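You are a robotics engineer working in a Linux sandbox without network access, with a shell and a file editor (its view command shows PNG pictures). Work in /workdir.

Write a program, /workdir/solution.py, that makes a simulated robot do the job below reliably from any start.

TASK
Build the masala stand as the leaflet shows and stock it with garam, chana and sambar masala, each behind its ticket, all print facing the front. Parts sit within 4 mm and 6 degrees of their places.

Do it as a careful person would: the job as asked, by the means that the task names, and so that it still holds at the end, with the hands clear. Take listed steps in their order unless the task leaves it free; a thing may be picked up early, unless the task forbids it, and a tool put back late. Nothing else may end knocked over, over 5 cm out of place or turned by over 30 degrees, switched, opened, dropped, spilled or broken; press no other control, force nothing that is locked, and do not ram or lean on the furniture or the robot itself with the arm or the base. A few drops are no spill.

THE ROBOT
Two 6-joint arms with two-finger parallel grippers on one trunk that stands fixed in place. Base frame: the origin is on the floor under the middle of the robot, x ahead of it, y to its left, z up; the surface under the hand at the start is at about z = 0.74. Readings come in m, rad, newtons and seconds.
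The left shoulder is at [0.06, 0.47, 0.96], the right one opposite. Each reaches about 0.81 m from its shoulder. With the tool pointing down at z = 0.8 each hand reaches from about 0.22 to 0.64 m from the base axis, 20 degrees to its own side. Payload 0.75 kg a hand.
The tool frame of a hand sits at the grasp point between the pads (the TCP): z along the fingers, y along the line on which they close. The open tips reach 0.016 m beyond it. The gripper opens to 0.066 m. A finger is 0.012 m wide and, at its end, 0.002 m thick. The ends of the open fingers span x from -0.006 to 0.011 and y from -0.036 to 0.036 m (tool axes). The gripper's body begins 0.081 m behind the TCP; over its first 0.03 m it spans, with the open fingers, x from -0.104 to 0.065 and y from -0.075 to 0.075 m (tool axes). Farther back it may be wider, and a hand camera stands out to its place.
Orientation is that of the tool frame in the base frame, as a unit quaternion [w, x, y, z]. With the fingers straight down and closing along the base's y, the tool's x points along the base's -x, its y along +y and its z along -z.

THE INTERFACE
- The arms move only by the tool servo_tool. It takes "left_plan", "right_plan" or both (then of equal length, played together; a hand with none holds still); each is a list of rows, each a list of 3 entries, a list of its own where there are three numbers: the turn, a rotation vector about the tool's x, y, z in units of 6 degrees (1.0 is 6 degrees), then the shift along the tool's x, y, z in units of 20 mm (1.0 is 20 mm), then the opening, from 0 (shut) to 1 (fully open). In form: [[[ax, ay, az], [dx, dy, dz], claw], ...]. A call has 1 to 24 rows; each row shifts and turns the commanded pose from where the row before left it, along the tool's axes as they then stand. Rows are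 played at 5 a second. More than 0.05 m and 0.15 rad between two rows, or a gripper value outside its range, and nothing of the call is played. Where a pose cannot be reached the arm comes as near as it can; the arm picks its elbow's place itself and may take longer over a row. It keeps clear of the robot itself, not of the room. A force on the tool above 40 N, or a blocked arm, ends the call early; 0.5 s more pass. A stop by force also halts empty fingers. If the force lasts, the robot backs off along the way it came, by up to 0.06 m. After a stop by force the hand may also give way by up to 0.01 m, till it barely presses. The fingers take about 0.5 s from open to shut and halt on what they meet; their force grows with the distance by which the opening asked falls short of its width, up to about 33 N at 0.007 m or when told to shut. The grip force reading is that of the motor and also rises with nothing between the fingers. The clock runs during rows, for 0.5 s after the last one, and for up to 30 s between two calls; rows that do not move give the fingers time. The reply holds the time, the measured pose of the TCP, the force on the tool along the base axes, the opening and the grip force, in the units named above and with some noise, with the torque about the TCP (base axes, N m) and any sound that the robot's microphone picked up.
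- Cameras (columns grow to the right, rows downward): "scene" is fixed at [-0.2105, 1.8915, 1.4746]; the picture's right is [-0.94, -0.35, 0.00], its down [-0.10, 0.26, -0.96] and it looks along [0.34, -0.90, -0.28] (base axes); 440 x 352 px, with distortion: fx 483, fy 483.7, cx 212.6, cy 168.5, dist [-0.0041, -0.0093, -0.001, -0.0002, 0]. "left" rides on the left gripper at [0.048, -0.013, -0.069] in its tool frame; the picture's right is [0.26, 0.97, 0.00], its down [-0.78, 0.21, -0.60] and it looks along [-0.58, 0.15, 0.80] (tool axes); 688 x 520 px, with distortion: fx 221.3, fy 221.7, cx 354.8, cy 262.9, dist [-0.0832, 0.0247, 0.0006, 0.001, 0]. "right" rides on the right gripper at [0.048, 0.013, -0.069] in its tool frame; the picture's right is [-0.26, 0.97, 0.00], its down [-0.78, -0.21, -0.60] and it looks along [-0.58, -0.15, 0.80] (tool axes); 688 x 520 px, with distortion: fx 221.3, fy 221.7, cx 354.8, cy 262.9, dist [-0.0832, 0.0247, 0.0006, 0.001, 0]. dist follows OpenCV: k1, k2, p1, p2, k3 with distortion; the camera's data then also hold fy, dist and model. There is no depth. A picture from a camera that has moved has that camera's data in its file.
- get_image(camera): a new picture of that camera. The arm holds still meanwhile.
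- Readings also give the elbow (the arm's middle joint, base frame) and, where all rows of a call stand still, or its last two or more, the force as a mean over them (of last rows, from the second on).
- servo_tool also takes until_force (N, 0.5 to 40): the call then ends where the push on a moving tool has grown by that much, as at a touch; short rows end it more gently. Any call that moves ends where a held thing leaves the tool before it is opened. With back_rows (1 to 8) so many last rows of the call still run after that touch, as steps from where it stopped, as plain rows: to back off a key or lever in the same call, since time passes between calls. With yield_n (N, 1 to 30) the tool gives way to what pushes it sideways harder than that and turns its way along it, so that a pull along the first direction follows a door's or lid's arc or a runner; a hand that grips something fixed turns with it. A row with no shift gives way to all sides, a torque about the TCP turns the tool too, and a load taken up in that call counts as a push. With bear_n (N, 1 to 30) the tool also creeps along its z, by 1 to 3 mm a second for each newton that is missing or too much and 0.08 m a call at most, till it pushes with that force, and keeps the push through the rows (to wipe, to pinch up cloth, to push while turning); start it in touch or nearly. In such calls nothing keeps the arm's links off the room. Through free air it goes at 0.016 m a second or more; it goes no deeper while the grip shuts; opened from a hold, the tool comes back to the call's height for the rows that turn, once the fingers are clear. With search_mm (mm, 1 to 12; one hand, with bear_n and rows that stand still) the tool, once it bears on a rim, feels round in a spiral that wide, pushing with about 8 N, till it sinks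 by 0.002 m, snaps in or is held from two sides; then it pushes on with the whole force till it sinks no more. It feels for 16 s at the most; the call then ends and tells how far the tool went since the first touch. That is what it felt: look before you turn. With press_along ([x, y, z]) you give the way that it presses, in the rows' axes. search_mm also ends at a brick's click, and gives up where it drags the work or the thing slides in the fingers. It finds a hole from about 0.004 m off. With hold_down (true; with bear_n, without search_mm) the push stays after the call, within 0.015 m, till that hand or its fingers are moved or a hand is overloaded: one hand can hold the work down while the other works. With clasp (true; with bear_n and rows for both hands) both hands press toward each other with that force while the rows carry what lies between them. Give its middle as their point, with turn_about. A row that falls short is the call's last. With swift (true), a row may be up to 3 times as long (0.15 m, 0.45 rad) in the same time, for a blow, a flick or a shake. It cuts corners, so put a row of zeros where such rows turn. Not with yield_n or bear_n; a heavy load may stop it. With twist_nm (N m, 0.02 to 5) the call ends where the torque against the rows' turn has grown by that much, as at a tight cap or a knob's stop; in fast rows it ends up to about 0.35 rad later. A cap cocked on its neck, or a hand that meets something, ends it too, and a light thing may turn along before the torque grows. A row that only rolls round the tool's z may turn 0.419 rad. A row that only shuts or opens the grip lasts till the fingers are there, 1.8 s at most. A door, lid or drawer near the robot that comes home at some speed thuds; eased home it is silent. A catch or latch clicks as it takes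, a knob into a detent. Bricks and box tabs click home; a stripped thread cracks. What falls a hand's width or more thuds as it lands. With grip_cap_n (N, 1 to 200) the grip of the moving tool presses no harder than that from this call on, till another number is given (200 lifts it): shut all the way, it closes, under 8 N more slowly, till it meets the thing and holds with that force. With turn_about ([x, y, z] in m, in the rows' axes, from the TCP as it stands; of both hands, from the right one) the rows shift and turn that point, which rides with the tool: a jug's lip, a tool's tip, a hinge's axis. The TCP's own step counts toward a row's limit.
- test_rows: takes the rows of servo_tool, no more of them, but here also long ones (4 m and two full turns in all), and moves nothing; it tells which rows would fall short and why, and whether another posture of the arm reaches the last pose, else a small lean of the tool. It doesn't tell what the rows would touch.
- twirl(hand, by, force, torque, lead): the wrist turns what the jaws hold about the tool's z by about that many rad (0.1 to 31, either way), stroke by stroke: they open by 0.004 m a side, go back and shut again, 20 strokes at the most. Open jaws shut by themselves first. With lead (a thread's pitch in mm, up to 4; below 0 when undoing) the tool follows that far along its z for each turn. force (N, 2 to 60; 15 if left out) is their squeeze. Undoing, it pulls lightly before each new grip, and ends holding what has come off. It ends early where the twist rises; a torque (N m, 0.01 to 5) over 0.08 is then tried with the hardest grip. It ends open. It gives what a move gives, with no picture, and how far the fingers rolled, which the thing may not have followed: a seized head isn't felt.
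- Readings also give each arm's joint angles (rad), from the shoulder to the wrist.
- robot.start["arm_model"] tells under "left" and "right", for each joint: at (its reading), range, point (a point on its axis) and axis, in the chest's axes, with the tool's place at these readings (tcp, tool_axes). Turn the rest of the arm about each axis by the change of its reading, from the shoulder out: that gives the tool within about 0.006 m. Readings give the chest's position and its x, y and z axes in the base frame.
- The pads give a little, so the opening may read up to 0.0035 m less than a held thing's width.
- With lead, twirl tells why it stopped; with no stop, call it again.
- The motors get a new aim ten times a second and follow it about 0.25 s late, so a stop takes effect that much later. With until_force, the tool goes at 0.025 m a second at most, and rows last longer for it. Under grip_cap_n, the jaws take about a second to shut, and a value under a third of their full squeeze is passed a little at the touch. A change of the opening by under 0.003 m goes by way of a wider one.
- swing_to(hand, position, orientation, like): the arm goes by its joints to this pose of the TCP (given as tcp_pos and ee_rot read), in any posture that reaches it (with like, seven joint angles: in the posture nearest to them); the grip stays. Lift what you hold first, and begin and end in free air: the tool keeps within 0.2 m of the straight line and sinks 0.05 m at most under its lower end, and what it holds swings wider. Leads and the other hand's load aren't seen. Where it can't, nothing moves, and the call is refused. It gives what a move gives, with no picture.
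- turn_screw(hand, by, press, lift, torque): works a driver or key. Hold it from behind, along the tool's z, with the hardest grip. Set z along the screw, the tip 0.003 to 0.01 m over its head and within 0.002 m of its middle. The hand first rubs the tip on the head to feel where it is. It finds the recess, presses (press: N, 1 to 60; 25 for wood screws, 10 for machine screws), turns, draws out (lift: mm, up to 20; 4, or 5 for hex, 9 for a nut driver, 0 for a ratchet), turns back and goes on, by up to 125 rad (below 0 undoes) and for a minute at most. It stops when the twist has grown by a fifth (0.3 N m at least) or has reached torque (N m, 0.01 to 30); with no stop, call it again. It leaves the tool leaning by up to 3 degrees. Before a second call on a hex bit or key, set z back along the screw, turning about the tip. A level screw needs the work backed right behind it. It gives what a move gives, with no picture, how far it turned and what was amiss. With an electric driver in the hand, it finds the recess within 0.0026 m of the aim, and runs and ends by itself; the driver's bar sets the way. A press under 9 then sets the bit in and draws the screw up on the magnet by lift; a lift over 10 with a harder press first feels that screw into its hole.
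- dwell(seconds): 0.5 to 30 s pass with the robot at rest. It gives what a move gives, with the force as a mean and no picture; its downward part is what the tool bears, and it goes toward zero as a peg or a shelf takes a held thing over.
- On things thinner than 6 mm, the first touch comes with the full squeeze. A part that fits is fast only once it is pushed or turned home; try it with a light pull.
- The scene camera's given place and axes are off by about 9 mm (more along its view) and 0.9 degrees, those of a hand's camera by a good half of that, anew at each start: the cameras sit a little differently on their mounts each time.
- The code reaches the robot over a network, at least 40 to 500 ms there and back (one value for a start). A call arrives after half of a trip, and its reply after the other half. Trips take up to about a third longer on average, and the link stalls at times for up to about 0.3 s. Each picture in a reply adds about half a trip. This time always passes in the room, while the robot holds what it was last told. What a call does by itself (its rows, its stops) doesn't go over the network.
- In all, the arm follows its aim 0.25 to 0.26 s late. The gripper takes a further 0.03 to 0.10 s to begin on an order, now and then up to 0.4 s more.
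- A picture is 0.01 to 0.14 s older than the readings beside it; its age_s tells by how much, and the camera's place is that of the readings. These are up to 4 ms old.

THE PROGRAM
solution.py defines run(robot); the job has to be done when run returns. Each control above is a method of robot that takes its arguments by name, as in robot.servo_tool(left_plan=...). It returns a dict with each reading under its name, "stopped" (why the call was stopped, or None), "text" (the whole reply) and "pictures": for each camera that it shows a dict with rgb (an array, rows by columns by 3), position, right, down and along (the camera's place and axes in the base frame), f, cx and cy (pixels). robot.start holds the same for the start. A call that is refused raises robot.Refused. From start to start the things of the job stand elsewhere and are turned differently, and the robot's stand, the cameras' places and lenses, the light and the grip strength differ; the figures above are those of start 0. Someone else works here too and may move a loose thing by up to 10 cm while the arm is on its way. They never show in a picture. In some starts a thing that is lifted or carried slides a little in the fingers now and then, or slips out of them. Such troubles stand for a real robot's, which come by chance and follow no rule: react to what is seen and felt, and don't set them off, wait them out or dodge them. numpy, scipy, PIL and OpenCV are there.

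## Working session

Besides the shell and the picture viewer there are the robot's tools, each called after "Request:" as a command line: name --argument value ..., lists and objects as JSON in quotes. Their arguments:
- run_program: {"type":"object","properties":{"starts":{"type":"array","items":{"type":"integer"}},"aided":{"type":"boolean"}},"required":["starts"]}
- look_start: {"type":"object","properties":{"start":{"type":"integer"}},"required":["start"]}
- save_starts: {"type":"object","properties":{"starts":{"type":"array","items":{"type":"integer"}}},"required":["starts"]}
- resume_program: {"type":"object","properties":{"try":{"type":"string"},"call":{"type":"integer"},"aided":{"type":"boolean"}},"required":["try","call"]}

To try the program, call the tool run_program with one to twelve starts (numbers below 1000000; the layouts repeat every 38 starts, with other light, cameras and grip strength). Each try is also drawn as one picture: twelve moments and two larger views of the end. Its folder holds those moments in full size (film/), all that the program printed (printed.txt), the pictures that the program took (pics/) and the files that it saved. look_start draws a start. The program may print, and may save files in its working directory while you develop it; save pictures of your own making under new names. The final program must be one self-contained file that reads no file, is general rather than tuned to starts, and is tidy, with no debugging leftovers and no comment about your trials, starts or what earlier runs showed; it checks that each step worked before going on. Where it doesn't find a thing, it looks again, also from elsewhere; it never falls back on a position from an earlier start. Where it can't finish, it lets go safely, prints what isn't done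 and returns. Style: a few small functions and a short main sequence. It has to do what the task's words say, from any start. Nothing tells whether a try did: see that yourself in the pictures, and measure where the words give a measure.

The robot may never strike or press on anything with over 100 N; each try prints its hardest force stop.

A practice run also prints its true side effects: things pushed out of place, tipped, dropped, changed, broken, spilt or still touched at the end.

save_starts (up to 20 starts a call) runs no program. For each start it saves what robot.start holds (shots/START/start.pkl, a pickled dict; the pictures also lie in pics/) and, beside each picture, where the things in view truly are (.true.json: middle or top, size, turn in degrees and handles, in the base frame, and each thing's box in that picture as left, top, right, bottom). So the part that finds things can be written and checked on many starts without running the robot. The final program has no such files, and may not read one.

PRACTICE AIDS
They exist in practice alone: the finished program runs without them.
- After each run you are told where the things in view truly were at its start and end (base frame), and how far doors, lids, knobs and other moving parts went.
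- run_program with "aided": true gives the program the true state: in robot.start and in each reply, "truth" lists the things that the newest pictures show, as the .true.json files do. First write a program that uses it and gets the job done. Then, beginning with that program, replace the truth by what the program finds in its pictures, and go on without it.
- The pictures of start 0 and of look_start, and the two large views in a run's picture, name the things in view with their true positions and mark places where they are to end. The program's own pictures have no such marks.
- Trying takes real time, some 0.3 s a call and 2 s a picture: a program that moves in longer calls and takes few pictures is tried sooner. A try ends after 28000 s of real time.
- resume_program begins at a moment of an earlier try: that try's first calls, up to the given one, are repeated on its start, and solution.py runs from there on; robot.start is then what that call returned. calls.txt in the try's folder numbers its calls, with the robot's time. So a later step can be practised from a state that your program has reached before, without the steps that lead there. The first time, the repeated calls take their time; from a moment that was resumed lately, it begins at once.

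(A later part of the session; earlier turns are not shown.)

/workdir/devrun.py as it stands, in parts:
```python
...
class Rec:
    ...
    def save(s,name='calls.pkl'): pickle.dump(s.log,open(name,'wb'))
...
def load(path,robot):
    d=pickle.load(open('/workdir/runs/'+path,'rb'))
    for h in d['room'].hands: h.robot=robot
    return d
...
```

```bash
cd /workdir; for s in 3 7 8 19; do echo "=== $s"; grep -nE "TROUBLE|!!|====|stretch|pull |Trace|Error|DONE|slid|reloc|left " runs/028_start$s/printed.txt | cut -c1-170 | sed 's/TRUE.*//' | cut -d: -f2- ; done | head -230
```

```text
=== 3
 66 stretch 0.688
 66 pull right (150.7, 2, 55, 18.6, 90) to [ 0.4 -0.1  3.1] 0.548 ['sign', 'rail']
128 stretch 0.548
128 ==== divider [-138.    2.] t=393
199 left 0.89 -0.2 -0.3 -0.0 | 0.0 0.0 0.3   
199 ==== divider [-46.   2.] t=595
217 slid divider 0.62 -3.9 -0.5 -19.0 | -0.0 -3.0 0.5
233 left 0.84 0.2 -0.1 -0.0 | 0.0 0.0 -0.0   
233 ==== divider [46.  2.] t=690
266 left 0.91 -0.3 -0.3 -0.0 | 0.0 0.0 -0.1   
266 ==== divider [138.   2.] t=776
307 left 0.90 0.2 0.4 -0.0 | -0.0 0.0 -0.0   
307 ==== rail [   0. -106.] t=891
307 TROUBLE no way is found to bring the rail || 
309 TROUBLE no way is found to bring the rail || 
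309 TROUBLE no way is found to bring the rail || 
309 TROUBLE no way is found to bring the rail || 
309 TROUBLE no way is found to bring the rail || 
Traceback (most recent call last):
=== 7
 65 stretch 0.677
 65 pull right (-112, -24.5, 55, 13, 0) to [ 0.4  0.1 -0.1] 0.554 ['sign', 'rail']
129 stretch 0.623
129 pull left (22, 103, 80, 38, 0) to [ 0.4  0.1 -0.1] 0.554 []
158 stretch 0.556
158 ==== divider [138.   2.] t=468
194 slid divider 0.77 0.4 0.1 0.4 | 0.0 0.4 -0.0
210 left 0.89 -0.5 0.8 -0.0 | -0.0 0.0 -0.2   
210 ==== divider [46.  2.] t=607
244 left 0.63 -0.2 -0.1 -0.0 | 0.0 0.0 0.3   
244 ==== divider [-46.   2.] t=700
289 left 0.75 -0.1 -0.5 -0.0 | 0.0 0.0 0.2   
289 ==== divider [-138.    2.] t=822
327 TROUBLE the divider does not go in || 
379 left 0.80 -1.1 -0.4 0.0 | 0.0 -0.0 0.0   
379 ==== rail [   0. -106.] t=1113
404 !! stopped in row 1 (right hand): the force on the tool passed its limit at 40 N (the readings are from after the stop); the commanded pose is now the measured on
407 left 0.93 -0.4 0.6 0.0 | 0.0 -0.0 0.0   
407 ==== sambar ticket [  92. -106.] t=1195
444 left 0.89 0.2 -0.5 -0.0 | -0.0 0.0 0.2   
444 ==== chana ticket [   0. -106.] t=1321
471 left 0.87 0.6 0.5 -0.1 | 0.8 0.4 -0.4   
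471 ==== garam ticket [ -92. -106.] t=1390
501 left 0.47 0.8 1.0 -0.0 | -0.0 0.0 0.0   
501 ==== sambar [ 92.  -53.5] t=1469
542 left 0.70 2.5 -1.9 -0.9 | 0.4 0.3 -0.5   
542 ==== chana [  0.  -53.5] t=1610
576 left 0.77 0.8 -1.9 -0.7 | 0.4 0.7 -0.1   
576 ==== garam [-92.  -53.5] t=1709
601 left 0.75 0.6 0.1 0.0 | 0.0 0.0 -0.8   
601 ==== sambar [92.   4.5] t=1783
631 left 0.80 -2.7 -0.7 -1.0 | -0.3 1.2 0.3   
631 ==== chana [0.  4.5] t=1881
643 slid chana 0.68 0.1 0.1 1.1 | 0.0 -1.3 0.2
657 left 0.91 -1.1 1.8 -0.3 | -0.6 -0.3 -0.1   
657 ==== garam [-92.    4.5] t=1957
673 slid garam 0.77 -0.0 -0.0 0.4 | 1.1 0.1 0.0
688 left 0.86 0.1 -0.6 -0.0 | 0.0 0.0 0.7   
688 ==== sambar [92. 62.] t=2057
713 left 0.91 0.6 0.2 -2.7 | -0.4 -0.0 0.3   
713 ==== chana [ 0. 62.] t=2124
739 left 0.91 1.7 0.3 -2.0 | -1.1 1.2 0.2   
739 ==== garam [-92.  62.] t=2194
760 !! None ['heard: crack']
760 TROUBLE the fingers did not close on the garam (opening 32 mm) || None['heard: crack']
765 TROUBLE the garam slipped out of the fingers || 
766 !! None ['heard: thud']
788 relocated garam False -0.0 0.0 0.0 | 0.0 -0.0 -0.0 
788 TROUBLE the garam is not to be seen || 
809 relocated garam False -0.0 0.0 0.0 | 0.0 -0.0 -0.0 
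809 TROUBLE the garam is not to be seen || 
830 relocated garam False -0.0 0.0 0.0 | 0.0 -0.0 -0.0 
830 TROUBLE the garam is not to be seen || 
Traceback (most recent call last):
=== 8
 69 stretch 0.792
 69 pull left (-70, 33.5, 80, 13, 0) to [ 0.4  0.1 -0.1] 0.558 ['sign', 'rail']
 84 slid sign 0.84 -1.4 0.1 -0.2 | 0.2 -0.2 -0.1
 93 TROUBLE the rail has shifted || 
124 !! stopped in row 5 (left hand): the held thing left the tool; the commanded pose is now the measured one []
129 TROUBLE the base has shifted || 
129 stretch 0.655
129 pull left (22, 103, 80, 38, 0) to [ 0.4  0.  -0. ] 0.558 []
155 stretch 0.568
155 ==== divider [138.   2.] t=472
196 slid divider 0.72 -1.3 1.0 -6.2 | -0.3 -0.9 -0.2
207 left 0.87 -0.6 0.7 -0.0 | -0.0 -0.0 0.4   
207 ==== divider [46.  2.] t=624
243 left 0.82 -0.7 0.9 -0.0 | 0.0 0.0 -0.0   
243 ==== divider [-46.   2.] t=735
277 left 0.85 -0.0 0.8 0.0 | -0.0 -0.0 0.1   
277 ==== divider [-138.    2.] t=828
309 left 0.73 0.4 -1.1 -8.7 | -0.7 -0.1 0.1   
309 TROUBLE the divider does not sit in its place || 
318 TROUBLE the base is not where it was || 
345 relocated base True 1.1 -0.7 -0.0 | 0.0 -0.0 -0.2 
354 TROUBLE the base is not where it was || 
381 relocated base True 1.3 -0.3 -0.0 | 0.0 -0.0 -0.2 
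390 TROUBLE the base is not where it was || 
417 relocated base True 1.2 -0.4 -0.0 | 0.0 -0.0 -0.2 
423 TROUBLE the base is not where it was || 
Traceback (most recent call last):
=== 19
 68 stretch 0.663
 68 pull left (22, -83, 30, 14, 0) to [ 0.4  0.1 -1.6] 0.551 ['sign', 'rail']
131 stretch 0.548
131 ==== divider [46.  2.] t=378
166 left 0.87 -0.1 -0.3 -0.0 | 0.0 0.0 -0.1   
166 ==== divider [138.   2.] t=472
199 left 0.92 -0.0 0.1 -0.0 | 0.0 -0.0 -0.1   
199 ==== divider [-46.   2.] t=558
250 left 0.89 -0.3 -0.2 -0.0 | 0.0 -0.0 0.1   
250 ==== divider [-138.    2.] t=706
264 slid divider 0.87 -2.4 -0.3 0.2 | 0.1 -6.8 0.1
284 slid divider 0.88 0.7 0.1 -0.3 | -0.0 0.9 0.1
301 left 0.93 0.1 -0.2 -0.0 | 0.0 -0.0 -0.1   
301 ==== rail [   0. -106.] t=835
323 left 0.92 -0.4 0.6 0.0 | -0.0 0.0 -0.1   
323 ==== sambar ticket [  92. -106.] t=890
347 left 0.67 -0.6 -0.2 -0.0 | -0.0 -0.0 -0.2   
347 ==== chana ticket [   0. -106.] t=953
374 left 0.69 -0.7 0.6 0.0 | -0.0 -0.0 0.1   
374 ==== garam ticket [ -92. -106.] t=1034
403 left 0.82 -0.4 -0.3 -0.0 | 0.0 -0.0 0.3   
403 ==== sambar [ 92.  -53.5] t=1124
430 left 0.77 1.3 1.7 -0.0 | -0.0 0.0 -0.4   
430 ==== chana [  0.  -53.5] t=1198
456 left 0.91 -0.6 -0.2 -0.0 | 0.0 0.0 -0.6   
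456 ==== garam [-92.  -53.5] t=1264
483 left 0.69 -0.5 2.5 -0.1 | 1.0 0.6 0.5   
483 ==== sambar [92.   4.5] t=1330
512 left 0.72 1.8 -0.7 -0.0 | -0.0 -0.0 0.4   
512 ==== chana [0.  4.5] t=1411
538 left 0.90 -0.2 1.2 0.0 | -0.0 -0.0 -0.3   
538 ==== garam [-92.    4.5] t=1479
548 !! stopped in row 8 (left hand): the held thing left the tool; the commanded pose is now the measured one []
548 TROUBLE the garam slipped out of the fingers || stopped in row 8 (left hand): the held thing left the tool; the commanded pose is now the measured one[]
564 relocated garam True -1.5 2.2 -0.0 | -0.0 0.0 -0.7 
579 slid garam 0.69 -1.9 -0.3 -2.3 | 0.2 3.7 -0.4
594 TROUBLE the garam does not go in || 
599 slid garam 0.43 -10.9 0.5 -1.6 | 1.2 -8.7 -1.0
601 slid garam 0.48 -1.2 0.0 12.0 | -1.1 -7.8 0.3
604 slid garam 0.68 4.6 -0.3 11.8 | -0.9 -11.2 -0.4
617 slid garam 0.27 -14.1 -0.0 6.2 | -0.9 5.0 0.1
620 slid garam 0.44 -7.4 -0.0 7.2 | -0.1 9.5 0.1
625 slid garam 0.42 9.1 0.2 7.7 | -0.1 -14.2 0.2
628 slid garam 0.50 1.3 0.2 2.4 | 0.1 20.4 0.1
642 TROUBLE the garam does not go in || 
657 TROUBLE the left hand finds no clear way || 
663 slid garam 0.63 -9.4 -0.1 5.4 | 0.4 5.2 -0.1
681 slid garam 0.56 7.7 -0.0 -7.2 | 0.0 -4.9 -0.2
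699 TROUBLE the garam does not go in || 
Traceback (most recent call last):
```

```bash
cd /workdir; sed 's/TRUE.*//' runs/028_start7/printed.txt | awk '$1>=739 && $1<=768' | cut -c1-200; echo; awk '$1>=289 && $1<=407' runs/028_start7/printed.txt | sed -E 's/TRUE.*(divider\(-1[34][^;]*|rail[^;]*).*/T \1/; s/TRUE.*//' | cut -c1-200
```

```text
739 o143 l d3/15 base:0.81/54
739 left 0.91 1.7 0.3 -2.0 | -1.1 1.2 0.2   
739 ==== garam [-92.  62.] t=2194
739 plan garam rl (22,95,45,camup) (-22,95,28,camdn)
742 o144 r d1/3 
742 place garam 0.68 0.7 -0.2 -0.0 | -0.0 0.0 0.1 
745 o145 r d2/4 
745 place garam 0.73 -0.4 -0.0 -0.0 | -0.0 -0.0 0.1 
745 at grasp 0.9 -1.0 -0.5 | -0.2 -0.2 -0.3 
747 plan garam rl (22,96,45,camup) (-22,95,28,camdn)
750 o146 r d2/4 gara*:0.90/105
755 o147 l d4/7 gara*:0.73/94
755 meet -0.1 0.5 -4.7 | -0.5 0.2 -0.0 r:w36.2 F1,0,2
757 o148 l d4/11 gara*:0.64/124
757 meet 3.0 0.3 0.5 | -0.4 -0.2 0.1 r:w36.2 F1,0,2
759 o149 l d4/12 gara*:0.70/125
759 meet 0.7 -0.6 1.6 | -0.2 0.1 -0.0 r:w36.2 F1,0,2
760 !! None ['heard: crack']
760 TROUBLE the fingers did not close on the garam (opening 32 mm) || None['heard: crack']
762 plan garam rl (22,97,45,camup) (-22,95,28,camdn)
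765 TROUBLE the garam slipped out of the fingers || 
766 !! None ['heard: thud']

289 o51 l d2/6 r d1/2 base:0.90/741
289 left 0.75 -0.1 -0.5 -0.0 | 0.0 0.0 0.2   
289 ==== divider [-138.    2.] t=822
289 plan divider r (35,86,28,camdn)
293 o52 r d1/3 
293 place divider 0.88 -0.1 -1.2 0.0 | -0.3 -0.2 0.0 
296 o53 r d1/3 
296 place divider 0.85 0.2 0.8 -0.0 | 0.1 0.3 0.0 
296 at grasp -1.2 1.0 -0.7 | -0.2 -0.4 -0.2 
298 plan divider r (35,87,28,camdn)
303 own 0.78
303 witness 2.38
307 o54 l d2/5 r d1/4 base:0.89/595 divi*:0.84/215
307 place base 0.90 0.2 1.2 0.0 | 0.0 -0.0 -0.1 r:w5.2 F-3,-8,-3
307 above -4.6 -1.6 92.1 | -0.7 -0.0 0.3 r:w5.2 F-3,-8,-3
310 o55 l d2/5 r d1/3 base:0.89/597 divi*:0.70/218
310 hover -5.0 -0.7 74.2 | -0.6 0.8 0.2 r:w5.2 F-2,-2,-1  T divider(-138,-1) foot 84 top 197 yaw 0 tilt 1
311 down -1.3 -2.3 69.1 | -0.2 -0.2 0.2 r:w5.3 F-0,0,7
312 down 2.1 -2.6 68.0 | -0.0 -1.1 0.1 r:w5.3 F2,4,11
314 o56 l d1/4 r d1/7 base:0.88/568 divi*:0.73/218
314 stuck -2.2 -3.4 69.9 | 0.6 1.6 0.5 r:w5.3 F2,4,11  T divider(-134,2) foot 79 top 195 yaw 0 tilt 2
315 sweep -0.4 -2.2 68.6 | -0.2 -0.4 0.1 r:w5.3 F-2,-8,2
317 o57 l d1/3 r d1/7 base:0.89/553 divi*:0.70/220
317 stuck -0.7 -3.9 68.4 | -0.5 -0.5 0.3 r:w5.3 F-2,-8,2  T divider(-135,1) foot 79 top 192 yaw 0 tilt 1
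318 sweep -0.2 -2.7 68.2 | -0.3 -0.5 -0.1 r:w5.3 F-3,-8,2
320 o58 l d2/3 r d1/7 base:0.88/563 divi*:0.72/219
320 stuck -0.7 -3.9 68.4 | -0.3 -0.3 0.0 r:w5.3 F-3,-8,2  T divider(-134,1) foot 80 top 192 yaw 0 tilt 1
321 sweep -0.3 -4.6 68.0 | -0.4 -0.8 -0.2 r:w5.3 F-3,-9,3
323 o59 l d2/4 r d1/7 base:0.85/575 divi*:0.69/221
323 stuck -2.3 -6.6 69.0 | -0.9 0.2 0.0 r:w5.3 F-3,-9,3  T divider(-132,0) foot 80 top 192 yaw 0 tilt 1
324 sweep 0.5 -3.7 68.5 | -0.3 -0.9 -0.2 r:w5.3 F-3,-8,3
326 o60 l d2/3 r d1/7 base:0.87/535 divi*:0.70/218
326 stuck -1.3 -4.9 68.4 | -0.2 -0.1 0.1 r:w5.3 F-3,-8,3  T divider(-133,1) foot 80 top 192 yaw 0 tilt 0
327 TROUBLE the divider does not go in || 
327 plan divider r (37,87,33,camdn)
331 own 0.76
331 witness 2.36
335 o61 l d0/3 r d1/6 base:0.88/569 divi*:0.73/215
335 place base 0.89 -0.1 -0.7 0.0 | 0.0 -0.0 0.0 r:w5.2 F-1,-1,-3
335 above 1.5 -5.4 99.4 | -0.3 -0.4 0.3 r:w5.2 F-1,-1,-3
338 o62 l d1/2 r d1/7 base:0.87/570 divi*:0.66/214
338 hover -3.2 -1.4 74.9 | -0.3 -0.2 0.1 r:w5.2 F4,9,1  T divider(-137,-1) foot 86 top 198 yaw 0 tilt 1
339 down -1.7 0.4 70.6 | -0.2 -0.4 0.0 r:w5.2 F1,2,2
340 down -2.4 1.3 65.5 | -0.1 -0.4 -0.0 r:w5.2 F0,1,1
341 down -1.9 0.9 61.1 | -0.1 -0.3 -0.0 r:w5.2 F1,2,2
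342 down -1.3 0.9 56.9 | -0.2 -0.4 0.1 r:w5.3 F0,0,2
343 down 0.6 0.8 52.5 | -0.1 -0.2 0.1 r:w5.3 F-4,-9,0
344 down 1.3 0.6 49.0 | -0.1 -0.2 0.1 r:w5.3 F-4,-8,1
346 o63 l d1/3 r d1/7 base:0.86/550 divi*:0.69/195
346 stuck -0.1 -0.7 49.8 | 0.1 0.8 0.2 r:w5.3 F-4,-8,1  T divider(-137,3) foot 60 top 173 yaw 0 tilt 0
347 sweep 1.1 0.7 45.8 | 0.2 -0.1 -0.1 r:w5.3 F-5,-9,-1
348 down 1.0 0.7 42.6 | 0.1 -0.1 -0.1 r:w5.3 F0,0,2
350 o64 l d1/3 r d1/7 base:0.81/560 divi*:0.70/192
350 stuck -0.2 -0.5 42.9 | -0.1 0.5 0.2 r:w5.3 F0,0,2  T divider(-137,3) foot 53 top 166 yaw 0 tilt 0
351 sweep 1.2 0.6 38.8 | 0.1 -0.0 -0.1 r:w5.3 F-5,-10,1
352 down 1.6 1.0 34.9 | 0.3 -0.2 0.1 r:w5.3 F0,-0,2
354 o65 l d1/3 r d1/7 base:0.85/557 divi*:0.68/186
354 stuck -0.1 -0.6 35.5 | 0.1 0.6 0.1 r:w5.3 F0,-0,2  T divider(-137,3) foot 46 top 159 yaw 0 tilt 0
355 sweep 1.5 0.9 31.4 | 0.2 0.0 -0.2 r:w5.3 F-5,-8,-1
356 down 2.0 1.1 27.5 | 0.3 -0.2 -0.1 r:w5.3 F0,-1,2
358 o66 l d1/2 r d1/6 base:0.85/559 divi*:0.64/179
358 stuck -0.7 -0.5 28.6 | -0.0 1.2 0.1 r:w5.3 F0,-1,2  T divider(-137,3) foot 39 top 151 yaw 0 tilt 0
359 sweep 1.2 0.8 24.8 | 0.1 0.1 -0.2 r:w5.3 F-5,-8,1
361 o67 l d1/2 r d1/5 base:0.84/549 divi*:0.65/179
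361 stuck -0.2 -0.6 24.9 | 0.1 0.7 0.0 r:w5.3 F-5,-8,1  T divider(-137,3) foot 35 top 148 yaw 0 tilt 0
362 sweep 0.7 1.0 21.0 | 0.3 -0.2 -0.1 r:w5.3 F-4,-6,1
364 o68 l d1/1 r d1/5 base:0.83/549 divi*:0.64/170
364 stuck -3.7 -0.5 23.4 | -0.0 2.5 -0.1 r:w5.3 F-4,-6,1  T divider(-137,2) foot 32 top 147 yaw 0 tilt 1
365 sweep 1.6 1.1 18.8 | 0.2 -0.1 -0.1 r:w5.3 F-4,-9,-1
366 down 1.6 1.2 14.8 | 0.4 -0.1 -0.2 r:w5.3 F-1,-1,2
368 o69 l d1/1 r d1/4 base:0.80/537 divi*:0.72/168
368 stuck -2.3 -0.3 16.4 | 0.0 2.3 -0.2 r:w5.3 F-1,-1,2  T divider(-137,3) foot 25 top 138 yaw 0 tilt 0
369 sweep -0.2 1.6 10.2 | 0.4 0.1 -0.2 r:w5.3 F-4,-5,0
370 down 1.9 1.5 6.8 | 0.3 -0.3 -0.1 r:w5.3 F-3,-6,2
372 o70 l d1/3 r d1/3 base:0.83/520 divi*:0.68/149
372 stuck 1.6 -0.4 7.6 | -0.1 -0.8 -0.0 r:w5.3 F-3,-6,2  T divider(-137,3) foot 17 top 130 yaw 0 tilt 0
373 sweep 1.3 1.4 4.6 | 0.2 -0.2 -0.3 r:w5.3 F-4,-6,-1
375 o71 l d1/3 r d1/3 base:0.84/518 divi*:0.71/161
375 stuck -1.4 -0.4 3.3 | 0.1 1.3 -0.0 r:w5.3 F-4,-6,-1  T divider(-137,3) foot 13 top 127 yaw 0 tilt 1
379 o72 l d1/2 r d1/4 base:0.87/561
379 left 0.80 -1.1 -0.4 0.0 | 0.0 -0.0 0.0   T divider(-138,1) foot 12 top 124 yaw 0 tilt 0
379 ==== rail [   0. -106.] t=1113
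379 plan rail r (0,16,20,camup)
385 o73 r d3/3 
385 place rail 0.97 -0.6 -0.1 0.0 | -0.0 0.0 -0.3 
388 o74 r d3/6 
388 place rail 0.95 0.4 -0.0 0.0 | -0.0 0.0 0.2 
388 at grasp 0.3 1.1 1.3 | -0.2 0.4 -0.3 
390 plan rail r (-1,15,20,camup)
394 own 1.51
394 witness 2.30
398 o75 l d1/4 r d1/3 base:0.91/571 rail*:0.94/325
398 place base 0.87 -0.5 -0.5 0.0 | 0.0 0.0 -0.0 r:w23.1 F-5,-6,-0
398 above -3.3 2.8 81.0 | 1.6 0.3 0.4 r:w23.1 F-5,-6,-0
401 o76 l d1/2 r d1/7 base:0.88/523 rail*:0.94/328
401 hover -1.2 0.7 18.8 | 1.0 0.3 0.4 r:w23.1 F0,1,1  T rail(1,-106) foot 34 top 54 yaw 0 tilt 0
402 down 1.3 -0.7 9.3 | 0.1 0.3 -0.4 r:w23.1 F0,-1,0
403 down 0.7 0.3 1.8 | 0.2 0.0 -0.2 r:w23.1 F-2,-0,3
404 !! stopped in row 1 (right hand): the force on the tool passed its limit at 40 N (the readings are from after the stop); the commanded pose is now the measured one []
407 o77 l d3/9 r d4/10 base:0.92/662
407 left 0.93 -0.4 0.6 0.0 | 0.0 -0.0 0.0   T rail(1,-107) foot 16 top 36 yaw 0 tilt 0
407 ==== sambar ticket [  92. -106.] t=1195
407 plan sambar ticket r (0,32,28,camup)
```

```bash
cd /workdir; awk '$1>=538 && $1<=606' runs/028_start19/printed.txt | sed -E 's/TRUE.*(box\(-[89][0-9],-?[0-9]\)[^;]*|box\(-[0-9]+,-?[0-9]\)[^;]*).*/T \1/' | cut -c1-200; echo; awk '$1>=69 && $1<=155' runs/028_start8/printed.txt | cut -c1-200
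```

```text
538 o92 l d1/6 base:0.86/207
538 left 0.90 -0.2 1.2 0.0 | -0.0 -0.0 -0.3   TRUE box(-1,-54) foot 22 top 132 yaw -1 tilt 0
538 ==== garam [-92.    4.5] t=1479
538 plan garam l (0,95,0,camup)
543 o93 l d2/10 
543 place garam 0.89 -1.0 -0.3 0.0 | -0.0 -0.0 -0.4 
546 o94 l d3/11 
546 place garam 0.77 1.2 -1.9 -0.0 | -0.0 -0.0 0.6 
546 at grasp 1.0 -0.8 1.5 | 0.3 0.1 0.6 
548 !! stopped in row 8 (left hand): the held thing left the tool; the commanded pose is now the measured one []
548 TROUBLE the garam slipped out of the fingers || stopped in row 8 (left hand): the held thing left the tool; the commanded pose is now the measured one[]
564 relocated garam True -1.5 2.2 -0.0 | -0.0 0.0 -0.7 
564 plan garam l (0,95,0,camup)
568 o95 l d2/11 
568 place garam 0.89 -0.3 0.2 0.0 | -0.0 -0.0 0.1 
571 o96 l d3/11 
571 place garam 0.74 1.6 -0.8 -0.0 | 0.0 -0.0 1.0 
571 at grasp 1.6 0.2 2.8 | -0.7 0.5 0.6 
573 plan garam l (2,92,1,camup)
578 own 6.70
579 o97 l d1/4 base:0.91/137 gara*:0.61/114
579 slid garam 0.69 -1.9 -0.3 -2.3 | 0.2 3.7 -0.4
579 place base 0.86 -0.8 -1.0 0.0 | 0.0 -0.0 -0.2 l:w36.7 F4,-4,-0
579 above -10.6 4.4 130.0 | 1.4 4.7 0.2 l:w36.7 F4,-4,-0
581 o98 l d1/4 base:0.71/141 gara*:0.71/108
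581 hover -0.8 2.3 68.6 | 0.2 1.1 -0.4 l:w36.7 F0,-0,1  T box(-87,7) foot 118 top 233 yaw 0 tilt 3
582 down -1.0 -0.3 57.4 | 0.0 0.6 -0.1 l:w36.7 F0,-2,0
583 down -2.8 1.0 51.9 | 0.1 0.1 -0.1 l:w36.6 F-0,4,14
584 down -2.3 1.3 50.7 | 0.3 -0.0 0.1 l:w36.6 F-1,5,16
585 o99 l d0/6 base:0.66/141 divi:0.31/103 gara*:0.65/118
585 stuck -6.5 0.5 48.4 | -0.1 1.1 0.3 l:w36.6 F-1,5,16  T box(-88,5) foot 99 top 219 yaw -1 tilt 8
586 sweep -1.8 -0.5 47.0 | 0.4 -0.4 -0.1 l:w36.6 F-5,6,6
587 o100 l d1/11 base:0.64/137 gara*:0.72/116
587 stuck -4.3 -0.2 46.3 | -0.3 0.2 -0.4 l:w36.6 F-5,6,6  T box(-85,3) foot 97 top 219 yaw -1 tilt 9
588 sweep -2.4 0.1 46.0 | 0.6 -0.1 0.1 l:w36.6 F-8,9,9
589 o101 l d1/13 base:0.60/134 divi:0.30/101 gara*:0.74/116
589 stuck -1.2 -0.7 46.7 | 0.4 -0.8 0.1 l:w36.6 F-8,9,9  T box(-84,2) foot 97 top 219 yaw -1 tilt 9
590 sweep -1.2 0.3 46.9 | 0.5 -0.2 -0.1 l:w36.6 F-7,8,8
591 o102 l d1/11 base:0.64/135 divi:0.25/112 chan:0.36/48 gara*:0.72/114
591 stuck -2.2 -0.1 48.0 | -0.2 0.5 -0.6 l:w36.6 F-7,8,8  T box(-83,3) foot 98 top 219 yaw -2 tilt 8
592 sweep -1.1 -1.1 47.0 | 0.2 -0.1 -0.0 l:w36.9 F-8,7,8
593 o103 l d2/14 base:0.73/133 divi:0.29/101 gara*:0.69/110
593 stuck -0.6 -1.3 47.2 | 0.1 -0.8 -0.4 l:w36.9 F-8,7,8  T box(-84,2) foot 97 top 218 yaw -1 tilt 8
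594 TROUBLE the garam does not go in || 
594 plan garam l (6,98,7,camup)
596 own 5.31
597 o104 l d1/10 base:0.77/119 chan:0.29/50 gara*:0.63/112
597 place base 0.65 -0.6 -1.8 -0.0 | 0.0 -0.0 0.0 l:w36.9 F0,-1,1
597 above 2.3 -2.2 139.8 | -0.5 -0.8 -0.4 l:w36.9 F0,-1,1
599 o105 l d4/3 base:0.71/114 divi:0.36/81 chan:0.25/52 chan:0.45/42 gara*:0.26/104
599 slid garam 0.43 -10.9 0.5 -1.6 | 1.2 -8.7 -1.0
599 hover 2.6 8.4 77.6 | 2.2 -12.4 -1.6 l:w37.4 F-2,10,14  T box(-87,8) foot 129 top 260 yaw -4 tilt 21
600 down -4.6 6.2 75.5 | 1.2 -0.2 0.4 l:w37.3 F-4,13,13
601 o106 l d3/7 base:0.79/102 gara:0.35/46 chan:0.45/42 gara*:0.32/113
601 slid garam 0.48 -1.2 0.0 12.0 | -1.1 -7.8 0.3
601 stuck 9.1 5.2 88.4 | 0.9 -12.4 -0.6 l:w37.3 F-4,13,13  T box(-81,7) foot 134 top 263 yaw -1 tilt 17
603 sweep -1.5 4.0 86.2 | 0.4 -0.3 0.2 l:w36.6 F-3,10,12
604 o107 l d2/7 base:0.78/88 gara*:0.34/120
604 slid garam 0.68 4.6 -0.3 11.8 | -0.9 -11.2 -0.4
604 stuck 27.8 3.0 101.8 | 0.4 -16.8 -1.8 l:w36.6 F-3,10,12  T box(-77,7) foot 135 top 264 yaw -1 tilt 18
606 sweep 0.4 0.0 95.0 | -0.1 0.1 0.3 l:w36.5 F-4,11,7

 69 o1 l d1/5 
 69 surveyed
 69 stretch 0.792
 69 pull left (-70, 33.5, 80, 13, 0) to [ 0.4  0.1 -0.1] 0.558 ['sign', 'rail']
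 69 plan sign l (0,54,0,camdn)
 75 o2 l d1/8 base:0.76/224
 75 place sign 0.66 0.5 0.1 -0.0 | -0.0 0.0 -0.0 
 78 o3 l d1/8 base:0.63/107
 78 place sign 0.74 1.8 0.2 -0.0 | -0.0 0.0 0.1 
 78 at grasp 2.7 -0.5 1.5 | -0.1 0.1 0.4 
 80 plan sign l (-2,52,0,camdn)
 84 o4 l d5/4 sign*:0.84/113
 84 slid sign 0.84 -1.4 0.1 -0.2 | 0.2 -0.2 -0.1
 86 down 3.5 -0.8 -2.3 | -0.4 -0.5 -0.0 l:w23.4 F-1,-1,1
 89 o5 l d5/9 
 89 set 5.2 -1.7 -0.0 | -0.0 -0.0 -0.3 
 89 plan rail r (0,16,10,camdn)
 93 o6 r d2/5 base:0.80/80 rail:0.37/200
 93 place rail 0.76 -5.6 -13.2 0.0 | 0.0 0.0 -0.5 
 93 TROUBLE the rail has shifted || 
 93 plan rail r (0,16,10,camdn)
 96 o7 r d3/6 base:0.76/105
 96 place rail 0.78 -0.1 -1.0 0.0 | -0.0 0.0 0.2 
 99 o8 r d3/4 
 99 place rail 0.76 -0.9 0.1 -0.0 | -0.0 -0.0 0.0 
 99 at grasp -2.9 -0.9 0.7 | -0.0 0.0 -0.3 
101 plan rail r (3,16,10,camdn)
104 o9 r d2/7 rail*:0.72/211
106 down 3.4 0.6 0.7 | 0.2 -0.5 -0.2 r:w23.3 F-6,1,6
109 o10 r d1/8 
109 set 4.5 2.8 0.0 | 0.0 0.0 -0.1 
113 o11 l d2/6 base:0.85/563
113 place base 0.85 0.5 -1.0 0.0 | 0.0 0.0 0.2 
115 o12 l d2/6 base:0.87/529
115 place base 0.87 0.1 -0.1 0.0 | -0.0 -0.0 -0.0 
119 o13 l d2/7 base:0.51/415
119 pulled 21.6 0.0 0.0 | -0.0 0.0 -1.4 l:w12.8 F13,-8,-4
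121 o14 l d2/5 base:0.38/451
121 pulled 5.2 1.9 0.0 | -0.0 -0.0 -2.8 l:w13.2 F12,-4,0
123 o15 l d2/6 base:0.34/452
123 pulled 3.8 1.0 0.0 | -0.0 0.0 -3.6 l:w13.0 F16,-6,-2
124 !! stopped in row 5 (left hand): the held thing left the tool; the commanded pose is now the measured one []
125 o16 l d2/8 base:0.33/440
125 pulled 31.0 -4.4 0.0 | -0.0 0.0 -4.6 l:w0.0 F-3,3,1
129 o17 l d1/6 base:0.39/557
129 place base 0.49 -27.5 0.2 0.0 | -0.0 0.0 0.1 
129 TROUBLE the base has shifted || 
129 stretch 0.655
129 pull left (22, 103, 80, 38, 0) to [ 0.4  0.  -0. ] 0.558 []
133 o18 l d1/4 base:0.72/350
133 place base 0.84 -6.7 0.5 0.0 | -0.0 -0.0 -0.0 
135 o19 l d1/3 base:0.85/280
135 place base 0.85 -0.4 0.0 0.0 | 0.0 0.0 -0.1 
139 o20 l d1/3 base:0.84/226
139 pulled 5.7 9.0 0.0 | 0.0 0.0 -1.7 l:w37.7 F8,-1,10
141 o21 l d1/2 base:0.85/229
141 pulled 8.4 10.0 0.0 | 0.0 0.0 -0.3 l:w37.7 F15,1,-1
143 o22 l d2/6 base:0.85/223
143 pulled 10.8 6.8 0.0 | 0.0 0.0 2.3 l:w37.7 F15,2,-1
145 o23 l d1/5 base:0.72/232
145 pulled 9.2 1.0 0.0 | 0.0 0.0 4.2 l:w38.3 F14,4,-2
147 o24 l d2/7 base:0.83/234
147 pulled 12.6 -0.0 0.0 | 0.0 -0.0 4.8 l:w38.3 F16,2,-1
149 o25 l d2/5 base:0.83/242
149 pulled 12.4 -2.7 0.0 | 0.0 0.0 5.6 l:w38.8 F12,6,1
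151 o26 l d2/6 base:0.81/247
151 pulled 11.0 -3.8 0.0 | 0.0 0.0 5.9 l:w38.8 F14,3,-0
155 o27 l d1/5 base:0.83/348
155 place base 0.84 -0.9 -0.1 0.0 | 0.0 -0.0 0.0 
155 stretch 0.568
155 ==== divider [138.   2.] t=472
155 plan divider rl (35,86,28,camdn) (62,97,40,camup)
```

```bash
cd /workdir; python - <<'E'
from PIL import Image
r='runs/028_start19/';r8='runs/028_start8/'
fs=[r+'o097l.jpg',r+'o098l.jpg',r+'o099l.jpg',r8+'o012l.jpg',r8+'o013l.jpg',r8+'o014l.jpg']
im=Image.new('RGB',(688*3,520*2))
for k,f in enumerate(fs): im.paste(Image.open(f),(k%3*688,k//3*520))
im.save('v/a.png')
E
awk '$1>=66 && $1<=158' runs/028_start7/printed.txt | grep -E "pull|stretch|place base"; awk '$1>=66 && $1<=158' runs/028_start3/printed.txt | grep -E "pull|stretch|place base";  awk '$1>=66 && $1<=131' runs/028_start19/printed.txt | grep -E "pull|stretch|place base"
```

```text
107 place base 0.90 -0.2 0.2 0.0 | -0.0 0.0 0.1 
109 place base 0.84 -0.3 -0.3 0.0 | -0.0 0.0 -0.1 
113 pulled 19.2 -13.9 0.0 | -0.0 0.0 1.8 r:w12.9 F14,1,3
115 pulled 17.9 -15.2 -0.0 | -0.0 -0.0 -2.9 r:w12.8 F8,-10,1
117 pulled 20.6 -17.4 -0.0 | -0.0 0.0 -5.3 r:w13.1 F7,-15,4
119 pulled 29.5 -17.1 -0.0 | 0.0 -0.0 -6.5 r:w13.1 F9,-15,6
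121 pulled 33.9 -14.9 0.0 | -0.0 -0.0 -7.9 r:w13.2 F10,-14,3
123 pulled 43.1 -16.5 -0.0 | -0.0 -0.0 -8.1 r:w13.0 F13,-16,5
125 pulled 40.0 -15.2 -0.0 | -0.0 -0.0 -8.5 r:w13.0 F12,-15,2
129 place base 0.86 -1.6 0.4 0.0 | -0.0 -0.0 0.1 
129 stretch 0.623
129 pull left (22, 103, 80, 38, 0) to [ 0.4  0.1 -0.1] 0.554 []
136 place base 0.92 1.2 0.6 -0.0 | -0.0 0.0 -0.0 
138 place base 0.91 -1.4 -0.2 0.0 | 0.0 0.0 -0.3 
142 pulled 5.1 -0.5 0.0 | 0.0 0.0 -0.6 l:w38.0 F13,-10,-3
144 pulled 4.4 2.0 -0.0 | -0.0 0.0 0.3 l:w38.0 F16,-8,-2
146 pulled 4.5 2.4 -0.0 | 0.0 -0.0 0.9 l:w38.0 F17,-8,-2
148 pulled 6.6 1.8 -0.0 | 0.0 0.0 1.4 l:w38.0 F17,-6,-3
150 pulled 4.2 1.2 -0.0 | 0.0 0.0 2.0 l:w38.0 F17,-6,-3
152 pulled 4.7 -0.1 0.0 | 0.0 0.0 2.1 l:w38.0 F17,-4,-2
154 pulled 4.1 0.1 0.0 | 0.0 0.0 2.1 l:w38.0 F16,-4,-2
158 place base 0.89 1.2 0.2 0.0 | 0.0 -0.0 0.3 
158 stretch 0.556
 66 stretch 0.688
 66 pull right (150.7, 2, 55, 18.6, 90) to [ 0.4 -0.1  3.1] 0.548 ['sign', 'rail']
106 place base 0.91 -0.1 -0.9 -0.0 | 0.0 0.0 0.1 
108 place base 0.91 -0.1 0.7 0.0 | 0.0 -0.0 0.1 
112 pulled -14.1 -0.7 0.0 | 0.0 -0.0 1.8 r:w18.4 F14,4,-2
114 pulled -9.9 0.1 0.0 | 0.0 -0.0 2.2 r:w19.0 F18,2,-3
116 pulled -2.1 -4.5 0.0 | -0.0 -0.0 1.6 r:w18.9 F14,-2,0
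118 pulled -1.1 -7.9 0.0 | 0.0 -0.0 1.8 r:w18.9 F16,1,-2
120 pulled 1.1 -9.7 -0.0 | 0.0 0.0 2.5 r:w18.9 F16,3,-2
122 pulled 3.1 -9.8 -0.0 | 0.0 0.0 2.6 r:w19.0 F16,4,-3
124 pulled 4.5 -10.9 0.0 | -0.0 -0.0 3.0 r:w18.9 F13,7,-5
128 place base 0.89 0.5 0.8 -0.0 | 0.0 -0.0 0.5 
128 stretch 0.548
 68 stretch 0.663
 68 pull left (22, -83, 30, 14, 0) to [ 0.4  0.1 -1.6] 0.551 ['sign', 'rail']
109 place base 0.90 1.4 0.0 0.0 | 0.0 -0.0 0.1 
111 place base 0.87 0.0 -0.4 0.0 | -0.0 -0.0 0.1 
115 pulled -4.8 16.5 -0.0 | -0.0 0.0 -0.6 l:w14.3 F16,-5,-4
117 pulled -7.4 10.4 -0.0 | 0.0 0.0 -0.2 l:w14.3 F14,2,-1
119 pulled -6.1 3.7 -0.0 | -0.0 -0.0 1.0 l:w14.3 F16,0,-6
121 pulled -3.3 -0.9 0.0 | -0.0 -0.0 2.0 l:w14.2 F16,2,-4
123 pulled -1.0 1.8 -0.0 | 0.0 -0.0 2.2 l:w14.3 F14,7,4
125 pulled -1.4 -0.9 0.0 | 0.0 -0.0 1.9 l:w14.3 F18,2,-1
127 pulled -1.4 -3.5 -0.0 | 0.0 -0.0 1.9 l:w14.2 F14,5,5
131 place base 0.91 1.2 0.2 -0.0 | -0.0 -0.0 -0.0 
131 stretch 0.548
```

View /workdir/v/a.png

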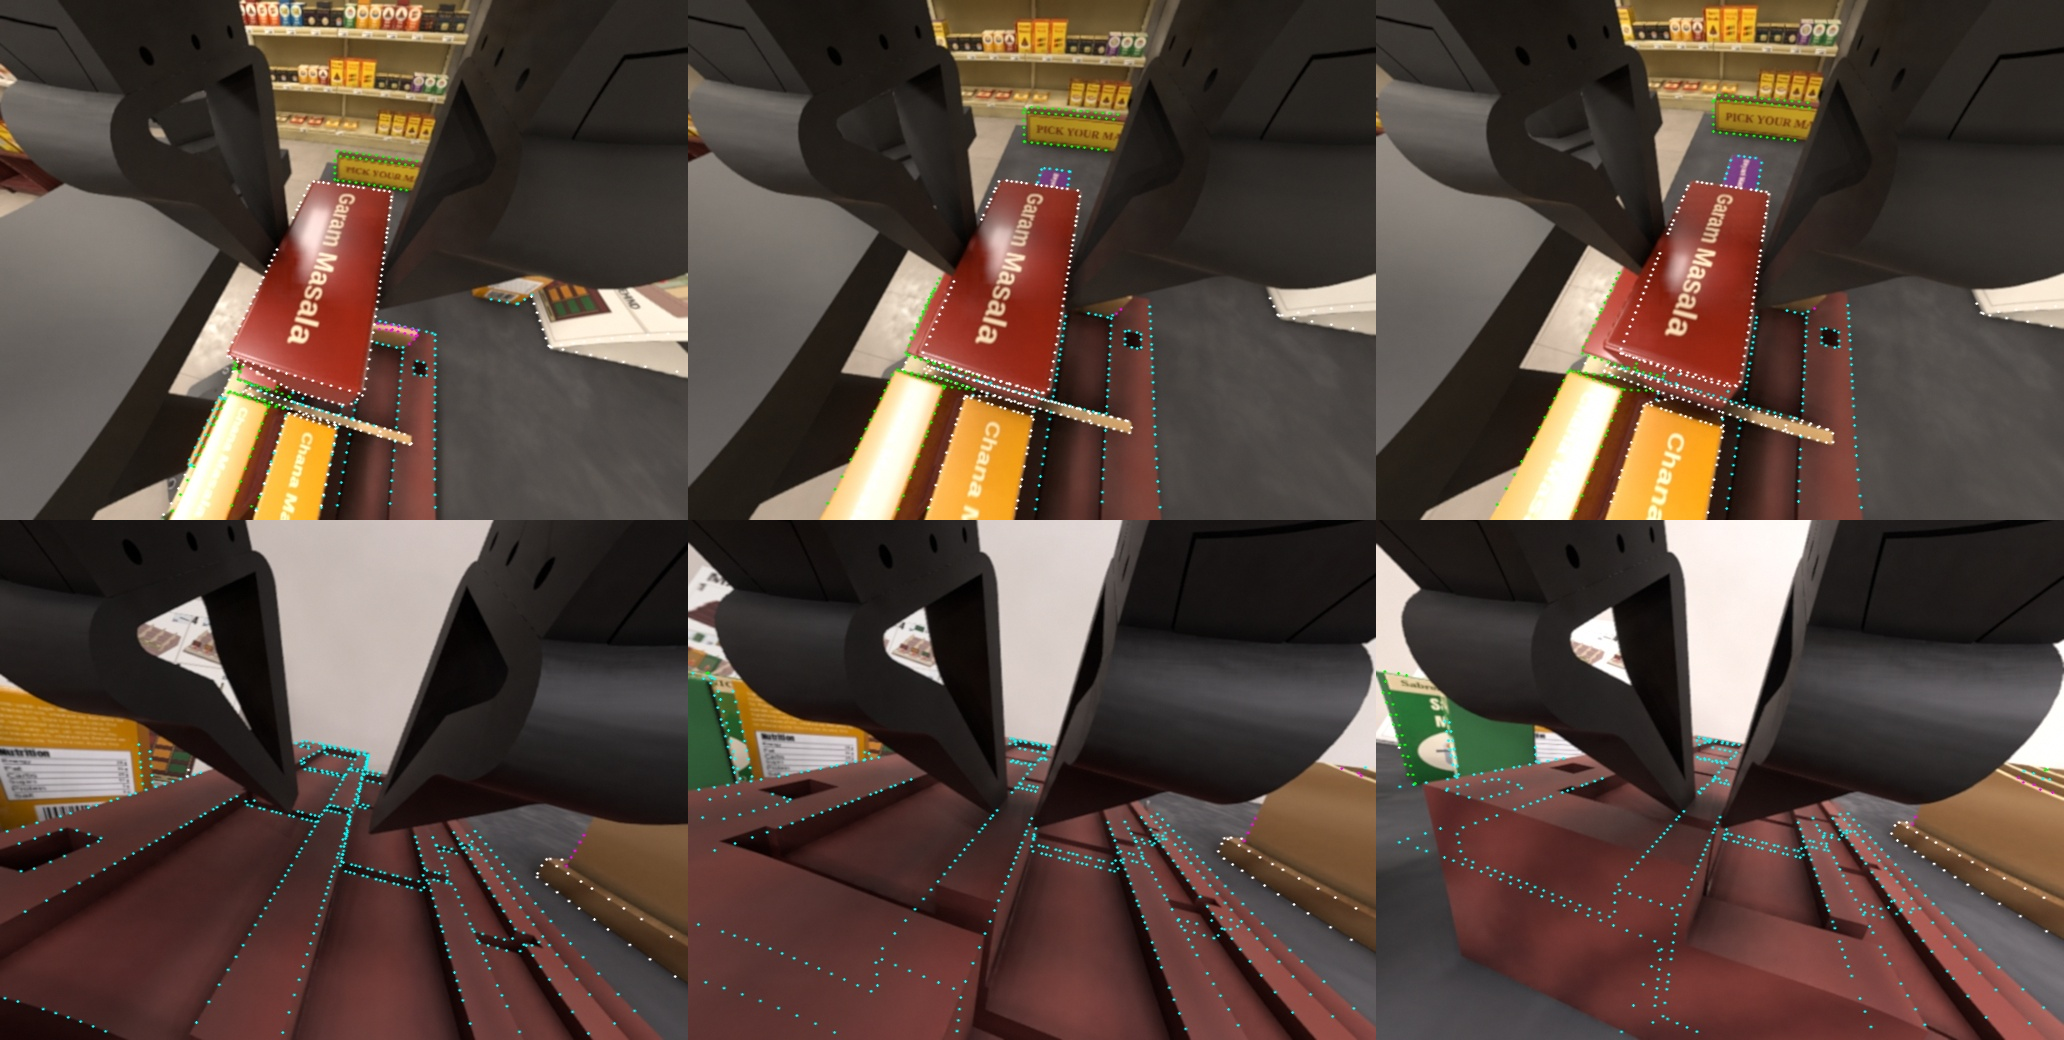

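```bash
cd /workdir
ls runs/028_start19/pics | sed -n '/^5[4-8]/p' | grep png | tr '\n' ' '; python - <<'E'
from PIL import Image
import pickle,numpy as np,sys
sys.path.insert(0,'/workdir')
r='runs/028_start19/pics/'
import glob
fs=sorted(glob.glob(r+'*_left.png'))
print([f[-12:] for f in fs if 540<int(f.split('/')[-1][:3])<660])
for s in (3,7,8,19):
    L=pickle.load(open(f'runs/028_start{s}/calls.pkl','rb'))
    for h in('left','right'):
        F=[(x[2][h+'_grasp_force']) for x in L if h+'_grasp_force' in x[2] and x[2][h+'_grasp_force']>10 and x[2][h+'_grip_width']>.002]
        print(s,h,np.percentile(F,[5,50,95]) if F else None)
E
```

```text
542_left.png 547_left.png 550_left.png 551_right.png 553_left.png 554_right.png 563_left.png 564_right.png 569_left.png 572_left.png 577_left.png 578_left.png 580_left.png ['542_left.png', '547_left.png', '550_left.png', '553_left.png', '563_left.png', '569_left.png', '572_left.png', '577_left.png', '578_left.png', '580_left.png', '591_left.png', '596_left.png', '600_left.png', '606_left.png', '608_left.png', '610_left.png', '613_left.png', '615_left.png', '622_left.png', '625_left.png', '633_left.png', '634_left.png', '636_left.png', '640_left.png', '642_left.png', '644_left.png', '646_left.png', '648_left.png', '651_left.png', '652_left.png', '654_left.png', '656_left.png']
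3 left [32.585 32.8   33.405]
3 right [32.5 33.  33.5]
7 left [30.76 31.7  32.4 ]
7 right [31.34 32.   32.5 ]
8 left [20.5   21.    21.615]
8 right [20.5 21.  21.4]
19 left [20.5 21.  21.5]
19 right [20.3 20.9 21.4]
```

```bash
cd /workdir; python - <<'E'
from PIL import Image
r='runs/028_start19/'
a=Image.open(r+'pics/578_left.png').rotate(180).crop((200,160,440,430)).resize((720,810),Image.BICUBIC)
b=Image.open(r+'o097l.jpg').crop((200,160,440,430)).resize((720,810),Image.BICUBIC)
c=Image.open(r+'o095l.jpg').crop((200,220,440,490)).resize((720,810),Image.BICUBIC)
im=Image.new('RGB',(2160,810));[im.paste(x,(720*k,0)) for k,x in enumerate((a,b,c))];im.save('v/a.png')
E
```

```text
(no output)
```

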